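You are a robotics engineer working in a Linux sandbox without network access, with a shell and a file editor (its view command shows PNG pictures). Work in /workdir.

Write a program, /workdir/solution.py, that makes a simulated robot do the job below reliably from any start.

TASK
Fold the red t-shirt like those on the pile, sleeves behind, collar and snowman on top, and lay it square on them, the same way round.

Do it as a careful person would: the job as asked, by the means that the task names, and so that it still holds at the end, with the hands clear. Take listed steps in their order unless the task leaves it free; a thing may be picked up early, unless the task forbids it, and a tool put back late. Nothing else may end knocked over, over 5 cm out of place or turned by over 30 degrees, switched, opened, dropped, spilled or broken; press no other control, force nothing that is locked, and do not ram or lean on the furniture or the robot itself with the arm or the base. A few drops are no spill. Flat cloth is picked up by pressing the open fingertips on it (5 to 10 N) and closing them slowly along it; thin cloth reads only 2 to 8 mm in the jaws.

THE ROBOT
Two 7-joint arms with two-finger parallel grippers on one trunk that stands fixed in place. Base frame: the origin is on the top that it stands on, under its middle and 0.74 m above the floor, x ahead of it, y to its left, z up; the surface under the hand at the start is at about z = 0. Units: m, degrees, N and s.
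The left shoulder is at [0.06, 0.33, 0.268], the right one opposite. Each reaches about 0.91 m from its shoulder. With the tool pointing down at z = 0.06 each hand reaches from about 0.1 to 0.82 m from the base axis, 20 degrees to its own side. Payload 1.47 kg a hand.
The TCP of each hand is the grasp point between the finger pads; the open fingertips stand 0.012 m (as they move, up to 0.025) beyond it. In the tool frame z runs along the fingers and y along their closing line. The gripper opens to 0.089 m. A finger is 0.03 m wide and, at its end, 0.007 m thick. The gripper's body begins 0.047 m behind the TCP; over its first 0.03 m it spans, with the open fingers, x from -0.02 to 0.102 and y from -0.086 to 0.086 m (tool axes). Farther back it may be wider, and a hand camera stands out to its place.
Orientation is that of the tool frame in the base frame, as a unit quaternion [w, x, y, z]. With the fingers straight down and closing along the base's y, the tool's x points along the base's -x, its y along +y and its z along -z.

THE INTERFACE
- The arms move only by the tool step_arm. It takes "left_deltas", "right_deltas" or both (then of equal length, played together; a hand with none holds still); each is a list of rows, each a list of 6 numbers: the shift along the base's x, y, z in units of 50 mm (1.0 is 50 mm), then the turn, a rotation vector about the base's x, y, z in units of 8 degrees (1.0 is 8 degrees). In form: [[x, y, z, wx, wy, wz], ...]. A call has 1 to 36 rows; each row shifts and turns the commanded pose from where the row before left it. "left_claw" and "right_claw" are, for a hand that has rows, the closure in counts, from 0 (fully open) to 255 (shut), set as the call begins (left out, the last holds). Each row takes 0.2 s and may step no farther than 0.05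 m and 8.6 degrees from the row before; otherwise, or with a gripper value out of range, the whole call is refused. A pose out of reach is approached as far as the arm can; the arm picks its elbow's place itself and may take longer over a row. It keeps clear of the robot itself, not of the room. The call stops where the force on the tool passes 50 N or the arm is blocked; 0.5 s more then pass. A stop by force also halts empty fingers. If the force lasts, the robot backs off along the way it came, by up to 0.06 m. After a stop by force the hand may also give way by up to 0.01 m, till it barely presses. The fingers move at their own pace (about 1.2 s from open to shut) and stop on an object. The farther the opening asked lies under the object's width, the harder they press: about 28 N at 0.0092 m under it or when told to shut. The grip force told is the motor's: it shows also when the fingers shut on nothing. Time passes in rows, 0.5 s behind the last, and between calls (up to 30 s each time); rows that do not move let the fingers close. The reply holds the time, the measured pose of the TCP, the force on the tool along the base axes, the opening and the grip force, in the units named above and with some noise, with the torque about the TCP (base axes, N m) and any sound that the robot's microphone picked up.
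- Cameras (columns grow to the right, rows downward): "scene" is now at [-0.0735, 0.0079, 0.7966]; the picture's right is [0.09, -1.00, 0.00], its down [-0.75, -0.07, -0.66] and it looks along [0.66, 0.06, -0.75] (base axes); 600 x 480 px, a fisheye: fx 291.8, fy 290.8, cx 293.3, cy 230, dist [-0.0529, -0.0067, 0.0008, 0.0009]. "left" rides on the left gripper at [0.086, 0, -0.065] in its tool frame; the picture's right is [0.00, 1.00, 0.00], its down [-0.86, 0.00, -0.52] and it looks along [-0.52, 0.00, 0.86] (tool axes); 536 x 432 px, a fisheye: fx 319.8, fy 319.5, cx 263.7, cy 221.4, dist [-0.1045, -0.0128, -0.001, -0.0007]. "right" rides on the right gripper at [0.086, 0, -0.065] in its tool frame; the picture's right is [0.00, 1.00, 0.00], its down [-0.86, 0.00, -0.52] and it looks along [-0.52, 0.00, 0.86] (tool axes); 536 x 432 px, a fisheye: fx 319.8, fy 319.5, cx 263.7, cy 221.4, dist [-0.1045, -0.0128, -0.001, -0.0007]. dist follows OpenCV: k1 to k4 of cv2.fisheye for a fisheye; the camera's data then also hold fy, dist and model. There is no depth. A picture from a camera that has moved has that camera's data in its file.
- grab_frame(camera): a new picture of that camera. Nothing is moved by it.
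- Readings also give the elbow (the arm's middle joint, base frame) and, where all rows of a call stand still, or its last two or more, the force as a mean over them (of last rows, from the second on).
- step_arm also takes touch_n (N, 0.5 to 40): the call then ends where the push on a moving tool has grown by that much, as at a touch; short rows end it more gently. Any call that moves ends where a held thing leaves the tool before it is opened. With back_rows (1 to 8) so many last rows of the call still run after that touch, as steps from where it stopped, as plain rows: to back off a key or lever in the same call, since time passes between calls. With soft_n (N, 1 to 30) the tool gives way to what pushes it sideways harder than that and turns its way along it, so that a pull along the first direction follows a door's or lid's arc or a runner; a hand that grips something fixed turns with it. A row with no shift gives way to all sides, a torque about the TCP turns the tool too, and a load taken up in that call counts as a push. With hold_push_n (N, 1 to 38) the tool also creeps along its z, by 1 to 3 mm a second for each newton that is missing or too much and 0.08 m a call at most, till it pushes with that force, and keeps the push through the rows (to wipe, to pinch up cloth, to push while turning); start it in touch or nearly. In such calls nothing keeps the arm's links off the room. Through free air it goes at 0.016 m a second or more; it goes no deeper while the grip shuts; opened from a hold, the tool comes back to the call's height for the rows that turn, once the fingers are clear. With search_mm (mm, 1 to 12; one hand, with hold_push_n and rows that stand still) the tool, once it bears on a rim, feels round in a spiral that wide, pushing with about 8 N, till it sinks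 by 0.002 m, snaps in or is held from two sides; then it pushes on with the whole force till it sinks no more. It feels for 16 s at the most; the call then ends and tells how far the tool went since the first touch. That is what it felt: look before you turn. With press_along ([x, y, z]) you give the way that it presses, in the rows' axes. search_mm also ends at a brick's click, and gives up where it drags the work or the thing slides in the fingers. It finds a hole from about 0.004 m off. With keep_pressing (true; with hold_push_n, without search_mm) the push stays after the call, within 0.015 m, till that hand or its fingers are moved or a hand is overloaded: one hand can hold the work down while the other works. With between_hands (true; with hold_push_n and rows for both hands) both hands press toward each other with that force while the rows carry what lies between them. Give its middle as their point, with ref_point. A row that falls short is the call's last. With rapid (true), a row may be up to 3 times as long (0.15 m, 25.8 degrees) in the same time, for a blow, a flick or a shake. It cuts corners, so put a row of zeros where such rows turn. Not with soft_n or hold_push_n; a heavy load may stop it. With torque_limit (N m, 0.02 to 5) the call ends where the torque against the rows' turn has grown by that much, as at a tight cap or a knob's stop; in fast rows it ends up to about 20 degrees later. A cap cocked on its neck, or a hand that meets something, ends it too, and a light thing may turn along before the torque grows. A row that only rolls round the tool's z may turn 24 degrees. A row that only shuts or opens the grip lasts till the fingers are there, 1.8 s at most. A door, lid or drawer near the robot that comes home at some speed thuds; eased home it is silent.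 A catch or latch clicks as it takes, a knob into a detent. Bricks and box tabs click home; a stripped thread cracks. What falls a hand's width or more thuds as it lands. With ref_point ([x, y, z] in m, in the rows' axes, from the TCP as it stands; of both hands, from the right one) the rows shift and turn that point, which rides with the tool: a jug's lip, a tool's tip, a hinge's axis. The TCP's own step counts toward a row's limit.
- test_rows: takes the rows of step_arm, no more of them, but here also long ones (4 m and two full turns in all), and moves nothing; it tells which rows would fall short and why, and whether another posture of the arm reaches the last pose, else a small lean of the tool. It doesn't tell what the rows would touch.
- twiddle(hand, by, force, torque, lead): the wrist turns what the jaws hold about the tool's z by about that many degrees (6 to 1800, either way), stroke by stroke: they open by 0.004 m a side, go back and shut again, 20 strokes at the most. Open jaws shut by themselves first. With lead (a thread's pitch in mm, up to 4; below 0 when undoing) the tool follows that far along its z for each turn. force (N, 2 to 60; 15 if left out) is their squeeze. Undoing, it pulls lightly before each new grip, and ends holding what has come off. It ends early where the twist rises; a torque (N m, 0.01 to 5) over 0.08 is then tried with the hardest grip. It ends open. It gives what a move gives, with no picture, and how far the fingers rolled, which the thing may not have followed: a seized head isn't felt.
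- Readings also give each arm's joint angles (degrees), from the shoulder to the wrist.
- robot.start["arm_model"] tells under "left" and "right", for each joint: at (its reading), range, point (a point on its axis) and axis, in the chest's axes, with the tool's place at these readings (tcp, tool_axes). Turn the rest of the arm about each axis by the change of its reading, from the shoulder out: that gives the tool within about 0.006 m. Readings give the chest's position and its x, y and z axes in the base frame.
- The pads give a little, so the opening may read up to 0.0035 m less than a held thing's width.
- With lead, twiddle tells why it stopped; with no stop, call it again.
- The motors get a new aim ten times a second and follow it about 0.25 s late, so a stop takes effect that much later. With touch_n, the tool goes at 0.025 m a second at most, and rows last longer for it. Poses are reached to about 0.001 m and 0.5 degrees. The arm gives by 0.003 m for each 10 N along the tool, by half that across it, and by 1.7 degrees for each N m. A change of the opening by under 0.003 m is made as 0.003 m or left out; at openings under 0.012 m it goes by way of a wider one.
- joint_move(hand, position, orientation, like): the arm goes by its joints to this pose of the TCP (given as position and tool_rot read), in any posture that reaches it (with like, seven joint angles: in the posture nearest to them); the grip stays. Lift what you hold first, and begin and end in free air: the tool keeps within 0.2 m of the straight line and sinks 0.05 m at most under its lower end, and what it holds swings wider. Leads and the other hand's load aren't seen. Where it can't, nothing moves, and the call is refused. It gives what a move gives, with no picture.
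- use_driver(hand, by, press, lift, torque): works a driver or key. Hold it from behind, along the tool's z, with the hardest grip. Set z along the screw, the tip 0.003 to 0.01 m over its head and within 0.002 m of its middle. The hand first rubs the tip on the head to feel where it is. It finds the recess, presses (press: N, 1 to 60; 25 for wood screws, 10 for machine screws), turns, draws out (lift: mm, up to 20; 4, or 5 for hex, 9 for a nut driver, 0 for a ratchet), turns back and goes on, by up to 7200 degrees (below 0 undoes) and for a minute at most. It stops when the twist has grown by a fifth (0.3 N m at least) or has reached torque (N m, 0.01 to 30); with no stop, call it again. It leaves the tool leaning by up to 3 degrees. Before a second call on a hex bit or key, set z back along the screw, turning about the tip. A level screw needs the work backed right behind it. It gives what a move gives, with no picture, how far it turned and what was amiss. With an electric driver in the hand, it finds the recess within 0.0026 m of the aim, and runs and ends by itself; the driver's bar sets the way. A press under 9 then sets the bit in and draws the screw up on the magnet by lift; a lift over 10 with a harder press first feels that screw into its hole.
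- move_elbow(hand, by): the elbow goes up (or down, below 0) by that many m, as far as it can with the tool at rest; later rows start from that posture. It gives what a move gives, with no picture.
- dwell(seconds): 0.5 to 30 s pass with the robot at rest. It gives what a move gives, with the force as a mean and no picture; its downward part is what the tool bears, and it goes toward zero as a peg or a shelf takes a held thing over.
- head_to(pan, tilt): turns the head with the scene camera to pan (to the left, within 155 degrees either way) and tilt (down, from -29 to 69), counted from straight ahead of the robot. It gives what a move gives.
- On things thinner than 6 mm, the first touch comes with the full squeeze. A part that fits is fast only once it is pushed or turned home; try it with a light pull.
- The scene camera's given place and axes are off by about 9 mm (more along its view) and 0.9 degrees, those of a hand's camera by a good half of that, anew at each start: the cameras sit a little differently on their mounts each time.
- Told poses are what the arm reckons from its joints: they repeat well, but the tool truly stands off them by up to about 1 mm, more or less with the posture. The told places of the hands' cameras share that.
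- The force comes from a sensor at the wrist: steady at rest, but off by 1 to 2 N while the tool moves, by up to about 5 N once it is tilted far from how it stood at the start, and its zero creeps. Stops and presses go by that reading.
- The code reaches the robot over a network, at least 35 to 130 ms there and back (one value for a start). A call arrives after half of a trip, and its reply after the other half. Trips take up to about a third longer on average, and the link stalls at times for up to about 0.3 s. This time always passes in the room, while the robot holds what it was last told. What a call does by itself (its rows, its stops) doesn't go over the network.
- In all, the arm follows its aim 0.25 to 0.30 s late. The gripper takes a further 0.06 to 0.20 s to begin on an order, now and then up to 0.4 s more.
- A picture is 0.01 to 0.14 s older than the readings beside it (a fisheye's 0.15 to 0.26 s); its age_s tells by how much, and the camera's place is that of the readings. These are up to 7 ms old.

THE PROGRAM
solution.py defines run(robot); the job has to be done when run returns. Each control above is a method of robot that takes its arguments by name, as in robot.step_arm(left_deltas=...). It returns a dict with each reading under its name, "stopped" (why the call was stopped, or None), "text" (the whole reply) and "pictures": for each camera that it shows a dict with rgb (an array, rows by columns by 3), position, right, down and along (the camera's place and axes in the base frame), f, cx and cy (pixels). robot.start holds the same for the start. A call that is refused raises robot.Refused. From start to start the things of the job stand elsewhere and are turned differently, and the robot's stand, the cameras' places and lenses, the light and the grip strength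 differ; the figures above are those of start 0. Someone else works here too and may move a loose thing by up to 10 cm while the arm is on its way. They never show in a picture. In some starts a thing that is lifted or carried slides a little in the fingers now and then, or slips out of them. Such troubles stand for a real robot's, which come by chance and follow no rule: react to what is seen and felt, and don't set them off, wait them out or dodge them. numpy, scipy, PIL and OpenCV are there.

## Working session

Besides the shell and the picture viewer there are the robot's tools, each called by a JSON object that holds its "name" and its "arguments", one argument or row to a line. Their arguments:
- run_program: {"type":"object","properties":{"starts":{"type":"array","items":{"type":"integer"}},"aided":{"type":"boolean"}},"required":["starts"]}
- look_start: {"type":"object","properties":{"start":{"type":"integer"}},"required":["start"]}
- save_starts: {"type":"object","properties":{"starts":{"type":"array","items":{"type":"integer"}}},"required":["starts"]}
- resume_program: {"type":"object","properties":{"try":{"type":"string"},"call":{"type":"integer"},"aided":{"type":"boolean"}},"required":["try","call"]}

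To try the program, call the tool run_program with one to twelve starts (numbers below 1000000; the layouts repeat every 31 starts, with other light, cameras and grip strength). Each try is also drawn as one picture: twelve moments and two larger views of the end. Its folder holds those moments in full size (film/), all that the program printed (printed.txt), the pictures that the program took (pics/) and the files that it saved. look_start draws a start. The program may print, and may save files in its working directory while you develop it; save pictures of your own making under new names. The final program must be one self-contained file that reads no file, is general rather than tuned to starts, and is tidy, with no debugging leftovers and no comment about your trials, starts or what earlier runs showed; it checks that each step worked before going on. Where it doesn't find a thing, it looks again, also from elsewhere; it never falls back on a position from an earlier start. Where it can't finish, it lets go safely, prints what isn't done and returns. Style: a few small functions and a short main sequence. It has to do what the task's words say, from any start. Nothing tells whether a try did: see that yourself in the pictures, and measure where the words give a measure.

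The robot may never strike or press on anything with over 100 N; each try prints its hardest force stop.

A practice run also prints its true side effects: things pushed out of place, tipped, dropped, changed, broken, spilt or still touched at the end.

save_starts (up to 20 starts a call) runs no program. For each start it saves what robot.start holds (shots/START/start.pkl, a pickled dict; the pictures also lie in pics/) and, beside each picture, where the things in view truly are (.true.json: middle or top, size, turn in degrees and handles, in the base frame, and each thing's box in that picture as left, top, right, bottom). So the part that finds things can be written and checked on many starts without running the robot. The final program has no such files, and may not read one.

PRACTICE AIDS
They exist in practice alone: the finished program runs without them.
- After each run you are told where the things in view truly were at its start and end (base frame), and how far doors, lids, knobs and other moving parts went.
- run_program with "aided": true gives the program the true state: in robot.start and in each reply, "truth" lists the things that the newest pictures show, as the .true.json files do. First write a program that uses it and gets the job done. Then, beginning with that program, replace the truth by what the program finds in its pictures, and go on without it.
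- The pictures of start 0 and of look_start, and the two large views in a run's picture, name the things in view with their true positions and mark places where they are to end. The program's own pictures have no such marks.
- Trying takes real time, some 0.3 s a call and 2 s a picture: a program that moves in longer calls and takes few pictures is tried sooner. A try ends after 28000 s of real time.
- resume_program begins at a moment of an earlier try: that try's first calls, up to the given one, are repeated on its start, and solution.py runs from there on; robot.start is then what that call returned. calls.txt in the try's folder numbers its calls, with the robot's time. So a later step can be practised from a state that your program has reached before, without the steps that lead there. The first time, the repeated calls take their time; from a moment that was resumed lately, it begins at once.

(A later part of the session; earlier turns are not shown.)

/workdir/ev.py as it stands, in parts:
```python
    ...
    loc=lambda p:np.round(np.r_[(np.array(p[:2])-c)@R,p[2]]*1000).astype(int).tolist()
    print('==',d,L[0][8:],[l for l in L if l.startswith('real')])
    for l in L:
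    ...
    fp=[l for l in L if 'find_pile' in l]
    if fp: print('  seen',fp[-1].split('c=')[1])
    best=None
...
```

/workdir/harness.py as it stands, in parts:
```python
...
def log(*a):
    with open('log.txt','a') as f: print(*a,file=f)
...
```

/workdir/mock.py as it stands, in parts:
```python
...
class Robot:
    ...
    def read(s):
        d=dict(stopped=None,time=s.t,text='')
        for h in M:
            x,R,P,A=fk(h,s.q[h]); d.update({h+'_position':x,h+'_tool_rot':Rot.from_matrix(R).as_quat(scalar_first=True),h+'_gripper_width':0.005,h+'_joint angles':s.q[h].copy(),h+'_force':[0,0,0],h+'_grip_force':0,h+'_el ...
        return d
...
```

```bash
cd /workdir; python3 - <<'E'
s=open('ev.py').read()
s=s.replace("""    if T:
""","""    if st:
        k=[i for i,l in enumerate(L) if l is st[-1]][0]; t={k:json.loads(v) for k,v in (w.split('=') for w in [l for l in L[:k] if l.startswith('   T ')][-1].split()[1:])}
        cy=float(st[-1].split('c=[')[1].split(']')[0].split(',')[1]); print('   strip hem v',[(round((p[1]-cy)*1000),round(p[2]*1000)) for p in t['own_corners'][:2]],'slv',[round((p[1]-cy)*1000) for p in t['own_corners'][2:]],'top',t['top_z'])
    if T:
""")
s=s.replace("    if fp: print","    if fp and len(sys.argv)>2: print").replace("L[0][8:]","L[0][8:].replace(\"'snap': ['left'], \",'')")
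open('ev.py','w').write(s)
E
python3 ev.py 013
```

```text
== runs/013_start1 {'drag': 0.02, 'turn': 0.017} ['real 570']
  strip [0.27, 0.014] yaw=0.2 L=0.375 W=0.171 span=0.175 rag=0.002 motif=[-0.074, -0.007] top=0.012
   strip hem v [(-36, 2), (46, 2)] slv [-7, 43] top 0.025
  c [-1, -3] corners [[81, 86], [-88, 87], [-94, -91], [82, -81]] hem [[-100, -58, 61], [-81, 51, 71]] slv [[-54, 16], [-56, -1]] neck [-104, -15, 63] top 0.104
== runs/013_start5 {'drag': 0.02, 'turn': 0.002} ['real 564']
  strip [0.27, 0.01] yaw=2.5 L=0.380 W=0.156 span=0.163 rag=0.003 motif=[-0.079, 0.004] top=0.012
   strip hem v [(-30, 2), (25, 2)] slv [-35, 48] top 0.023
  c [8, 3] corners [[84, 82], [-85, 90], [-76, -87], [83, -69]] hem [[-80, -76, 70], [-81, 33, 66]] slv [[-25, -20], [-45, 24]] neck [-90, 13, 64] top 0.102
== runs/013_start8 {'drag': 0.04, 'turn': 0.007} ['real 546']
  strip [0.269, 0.019] yaw=2.1 L=0.382 W=0.165 span=0.167 rag=0.001 motif=[-0.079, 0.0] top=0.012
   strip hem v [(-34, 2), (34, 1)] slv [-28, 44] top 0.023
  c [9, 2] corners [[97, -72], [91, 84], [-80, 93], [-68, -95]] hem [[-77, -36, 68], [-85, 39, 66]] slv [[-38, -4], [-39, 27]] neck [-89, -3, 64] top 0.099
== runs/013_start10 {'drag': 0.04, 'turn': -0.008} ['real 559']
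  strip [0.271, 0.007] yaw=2.0 L=0.380 W=0.149 span=0.157 rag=0.005 motif=[-0.078, 0.008] top=0.012
   strip hem v [(-33, 2), (18, 2)] slv [-39, 53] top 0.027
  c [1, 4] corners [[89, 79], [-89, 94], [-84, -82], [81, -79]] hem [[-92, -39, 74], [-89, 16, 69]] slv [[-47, -13], [-36, 50]] neck [-99, 17, 69] top 0.093
== runs/013_start11 {'drag': 0.04, 'turn': 0.002, 'low_z': 0.06, 'rel_z': 0.04} ['real 582']
  strip [0.269, 0.016] yaw=0.8 L=0.371 W=0.157 span=0.159 rag=0.001 motif=[-0.075, 0.0] top=0.012
   strip hem v [(-33, 2), (19, 1)] slv [-31, 42] top 0.023
  c [-4, 3] corners [[83, -70], [82, 84], [-95, 93], [-80, -99]] hem [[-91, -46, 66], [-91, 29, 67]] slv [[-55, -14], [-52, 23]] neck [-100, -4, 63] top 0.102
== runs/013_start12 {'drag': 0.02, 'turn': 0.007, 'low_z': 0.06, 'rel_z': 0.04} ['real 539']
  strip [0.269, 0.018] yaw=1.1 L=0.405 W=0.177 span=0.182 rag=0.003 motif=[-0.079, -0.004] top=0.012
   strip hem v [(-36, 2), (28, 2)] slv [-30, 41] top 0.027
  c [32, -1] corners [[107, -79], [115, 91], [-60, 81], [-51, -102]] hem [[-53, -88, 64], [-41, 40, 72]] slv [[-1, -5], [-14, 15]] neck [-77, -9, 63] top 0.108
== runs/013_start13 {'drag': 0.04, 'turn': 0.002, 'far_roll': 45, 'near_roll': 20} ['real 584']
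  strip [0.269, 0.019] yaw=0.3 L=0.387 W=0.175 span=0.178 rag=0.001 motif=[-0.074, -0.006] top=0.012
   strip hem v [(-38, 2), (44, 2)] slv [-37, 44] top 0.024
  c [2, -1] corners [[89, -83], [84, 85], [-77, 97], [-71, -105]] hem [[-94, -48, 66], [-85, 64, 73]] slv [[-49, 8], [-46, 10]] neck [-101, -15, 66] top 0.112
== runs/013_start14 {'drag': 0.02, 'turn': 0.007, 'far_roll': 45, 'near_roll': 20, 'rel_z': 0.04} ['real 577']
  strip [0.271, 0.021] yaw=0.9 L=0.392 W=0.169 span=0.178 rag=0.005 motif=[-0.078, -0.004] top=0.012
   strip hem v [(-29, 2), (23, 2)] slv [-37, 46] top 0.027
  c [8, -2] corners [[94, -74], [90, 89], [-74, 93], [-74, -100]] hem [[-85, -68, 65], [-72, 38, 71]] slv [[-36, -6], [-44, 15]] neck [-97, -7, 63] top 0.099
```

View /workdir/tmp/e.png

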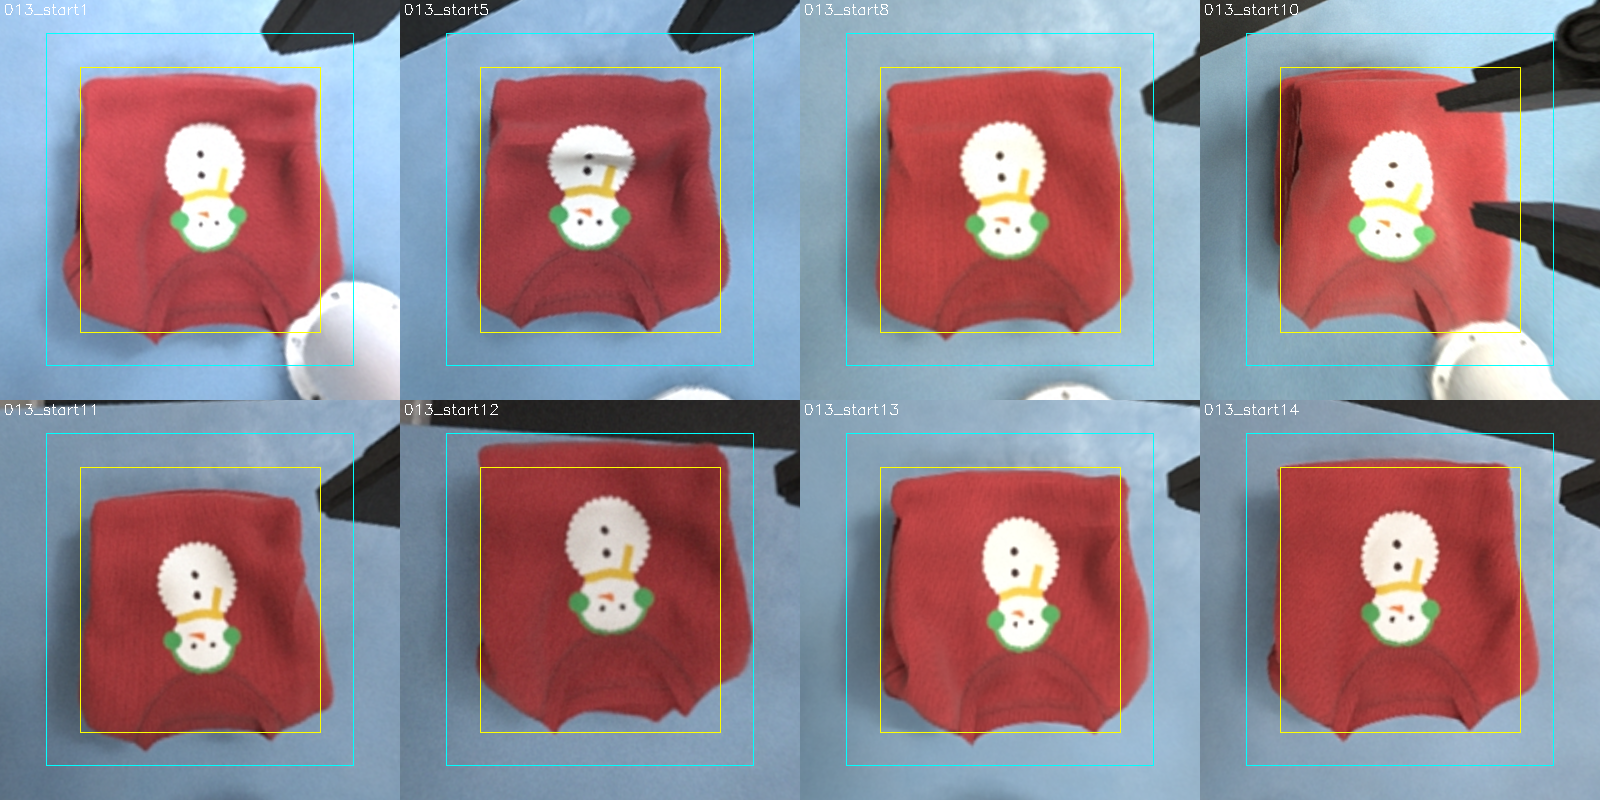

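```bash
cd /workdir && cat > ts.py <<'E'
import sys,glob,re,json,numpy as np
for d in sorted(glob.glob(f'runs/{sys.argv[1]}_start*'),key=lambda d:int(d.split('start')[1])):
    L=open(d+'/log.txt').read().split('\n'); st=[i for i,l in enumerate(L) if 'top=0.012' in l]
    if not st: continue
    out=[]
    for i in range(st[-1],len(L)):
        if L[i].startswith('   T ') and len(out)<6:
            j=i-1
            while 'step_arm' not in L[j]: j-=1
            l,r=[np.array(json.loads(x)) for x in re.findall(r'\| [lr] (\[[^\]]*\])',L[j])]
            t={k:json.loads(v) for k,v in (w.split('=') for w in L[i].split()[1:])}
            v=(l-r)[:2]/np.linalg.norm((l-r)[:2]); u=np.array([v[1],-v[0]]); o=(l+r)[:2]/2
            C=np.array(t['corners'])[:,:2]-o; C=C[np.argsort(C@u)][:2]@v
            out.append('%d/%d n%d h%d/%d'%(C.min()*1e3,C.max()*1e3,(np.array(t['neck'][:2])-o)@v*1e3,*[(np.array(p[:2])-o)@v*1e3 for p in t['own_corners'][:2]]))
    print(d[5:],' | '.join(out))
E
python3 ts.py 013; python3 ts.py 012; for i in 8 11 12; do grep "find_" runs/013_start$i/log.txt | head -3; done; tail -12 runs/013_start10/log.txt | grep -v "  T" | cut -c1-220
```

```text
013_start1 -60/84 n-8 h-34/48 | -102/83 n-16 h-49/40 | -89/76 n-16 h-43/37 | -89/82 n-17 h-49/37 | -108/85 n-15 h-58/45 | -93/85 n-17 h-60/48
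013_start5 -74/83 n8 h-39/19 | -74/81 n6 h-89/34 | -82/81 n7 h-66/26 | -80/78 n4 h-71/27 | -87/84 n7 h-81/28 | -86/91 n14 h-75/34
013_start8 -81/82 n0 h-44/31 | -88/75 n-6 h-36/31 | -95/78 n-13 h-34/26 | -97/79 n-14 h-32/26 | -102/87 n-8 h-38/35 | -98/91 n-5 h-38/36
013_start10 -72/75 n9 h-42/9 | -74/77 n11 h-47/11 | -62/81 n17 h-31/16 | -63/83 n17 h-32/20 | -69/87 n20 h-34/18 | -77/98 n22 h-34/20
013_start11 -77/80 n-4 h-35/19 | -87/71 n-10 h-50/17 | -89/79 n-10 h-43/18 | -89/79 n-11 h-42/21 | -102/77 n-8 h-50/25 | -103/88 n-8 h-50/23
013_start12 -54/57 n-4 h-43/26 | -90/76 n-11 h-75/34 | -95/77 n-13 h-71/30 | -94/78 n-12 h-71/31 | -100/79 n-13 h-93/35 | -105/69 n-13 h-93/35
013_start13 -91/63 n-9 h-43/43 | -93/76 n-12 h-58/52 | -93/72 n-16 h-48/51 | -91/87 n-15 h-44/49 | -97/83 n-15 h-49/58 | -93/94 n-16 h-50/62
013_start14 -83/60 n-2 h-43/27 | -94/76 n-11 h-62/28 | -82/76 n-8 h-61/28 | -84/75 n-9 h-61/28 | -100/82 n-8 h-68/35 | -102/89 n-11 h-70/35
012_start2 -71/58 n22 h-48/25 | -79/57 n12 h-75/23 | -82/60 n12 h-59/23 | -86/57 n11 h-61/21 | -94/55 n7 h-73/19 | -105/56 n8 h-74/21
012_start4 -87/74 n-2 h-38/22 | -87/71 n-5 h-61/26 | -81/81 n-2 h-56/24 | -81/83 n-1 h-58/22 | -87/83 n-2 h-67/20 | -99/84 n-1 h-69/20
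012_start6 -80/53 n1 h-27/0 | -80/67 n-3 h-37/9 | -79/66 n-12 h-37/8 | -79/57 n-11 h-36/8 | -85/55 n-7 h-36/13 | -94/69 n-5 h-34/14
012_start7 -61/75 n-10 h-26/25 | -85/79 n-16 h-46/28 | -85/76 n-16 h-38/26 | -84/79 n-14 h-35/30 | -93/79 n-16 h-40/31 | -70/76 n-18 h-43/31
012_start9 -72/74 n0 h-32/-1 | -78/72 n-4 h-37/28 | -76/67 n-7 h-37/22 | -68/69 n-6 h-37/22 | -74/76 n0 h-41/28 | -78/70 n-4 h-47/26
012_start23 -61/70 n-11 h-26/20 | -84/88 n-14 h-40/27 | -80/99 n-13 h-40/23 | -82/97 n-15 h-39/24 | -88/94 n-9 h-37/28 | -93/94 n-12 h-40/28
012_start24 -91/85 n0 h-46/27 | -89/80 n-4 h-51/32 | -82/92 n8 h-42/37 | -84/91 n7 h-42/37 | -91/77 n0 h-59/29 | -93/84 n-1 h-66/25
   find_shirt c=[0.261, -0.029] yaw=5.3 L=0.396 W=0.297 span=0.471 rag=0.088 motif=[-0.078, 0.0] top=0.003
   find_pile c=[0.293, 0.389] yaw=-1.0 L=0.189 W=0.166 span=0.173 rag=0.004 motif=[0.017, 0.0] top=0.057
   find_pile c=[0.293, 0.39] yaw=-1.1 L=0.188 W=0.166 span=0.173 rag=0.004 motif=[0.017, -0.002] top=0.058
   find_shirt c=[0.262, -0.028] yaw=5.1 L=0.384 W=0.288 span=0.459 rag=0.086 motif=[-0.075, 0.0] top=0.003
   find_pile c=[0.313, 0.36] yaw=-0.3 L=0.189 W=0.166 span=0.174 rag=0.005 motif=[0.018, -0.001] top=0.042
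   find_pile c=[0.313, 0.36] yaw=-0.2 L=0.188 W=0.166 span=0.174 rag=0.004 motif=[0.017, -0.001] top=0.043
   find_shirt c=[0.261, -0.029] yaw=4.8 L=0.409 W=0.307 span=0.487 rag=0.091 motif=[-0.081, 0.0] top=0.003
   find_pile c=[0.375, 0.293] yaw=4.6 L=0.188 W=0.167 span=0.176 rag=0.006 motif=[0.019, -0.005] top=0.075
   find_pile c=[0.375, 0.29] yaw=4.3 L=0.189 W=0.167 span=0.175 rag=0.005 motif=[0.017, -0.001] top=0.073
57 step_arm t=88.4  | l [0.377,0.404,0.2] Fz1.7 w0.0064 g21.4 q[22,8,-26,115,-10,97,66] | r [0.34,0.312,0.202] Fz-3.1 w0.0064 g10.7 q[69,35,-18,86,69,56,-39]
59 step_arm t=91.3  | l [0.432,0.378,0.097] Fz2.4 w0.0064 g21.4 q[24,22,-27,115,-1,79,64] | r [0.395,0.286,0.099] Fz-1.8 w0.0064 g10.6 q[66,44,-18,85,71,52,-50]
61 step_arm t=92.9  | l [0.432,0.379,0.097] Fz0.6 w0.0293 g0.0 q[24,22,-27,115,-2,79,64] | r [0.394,0.286,0.099] Fz-1.5 w0.0293 g0.0 q[66,44,-18,85,71,52,-50]
63 step_arm t=95.0  | l [0.432,0.378,0.202] Fz1.4 w0.0293 g0.1 q[25,0,-30,120,-4,80,64] | r [0.394,0.288,0.206] Fz-2.3 w0.0293 g0.1 q[78,34,-29,86,54,49,-36]
65 step_arm t=97.5  | l [0.429,0.363,0.2] Fz0.1 w0.0293 g0.0 q[28,-1,-28,121,-8,80,69] | r [0.342,-0.036,0.253] Fz-0.2 w0.0293 g0.1 q[79,-25,-35,137,-4,54,-44]
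real 559
```

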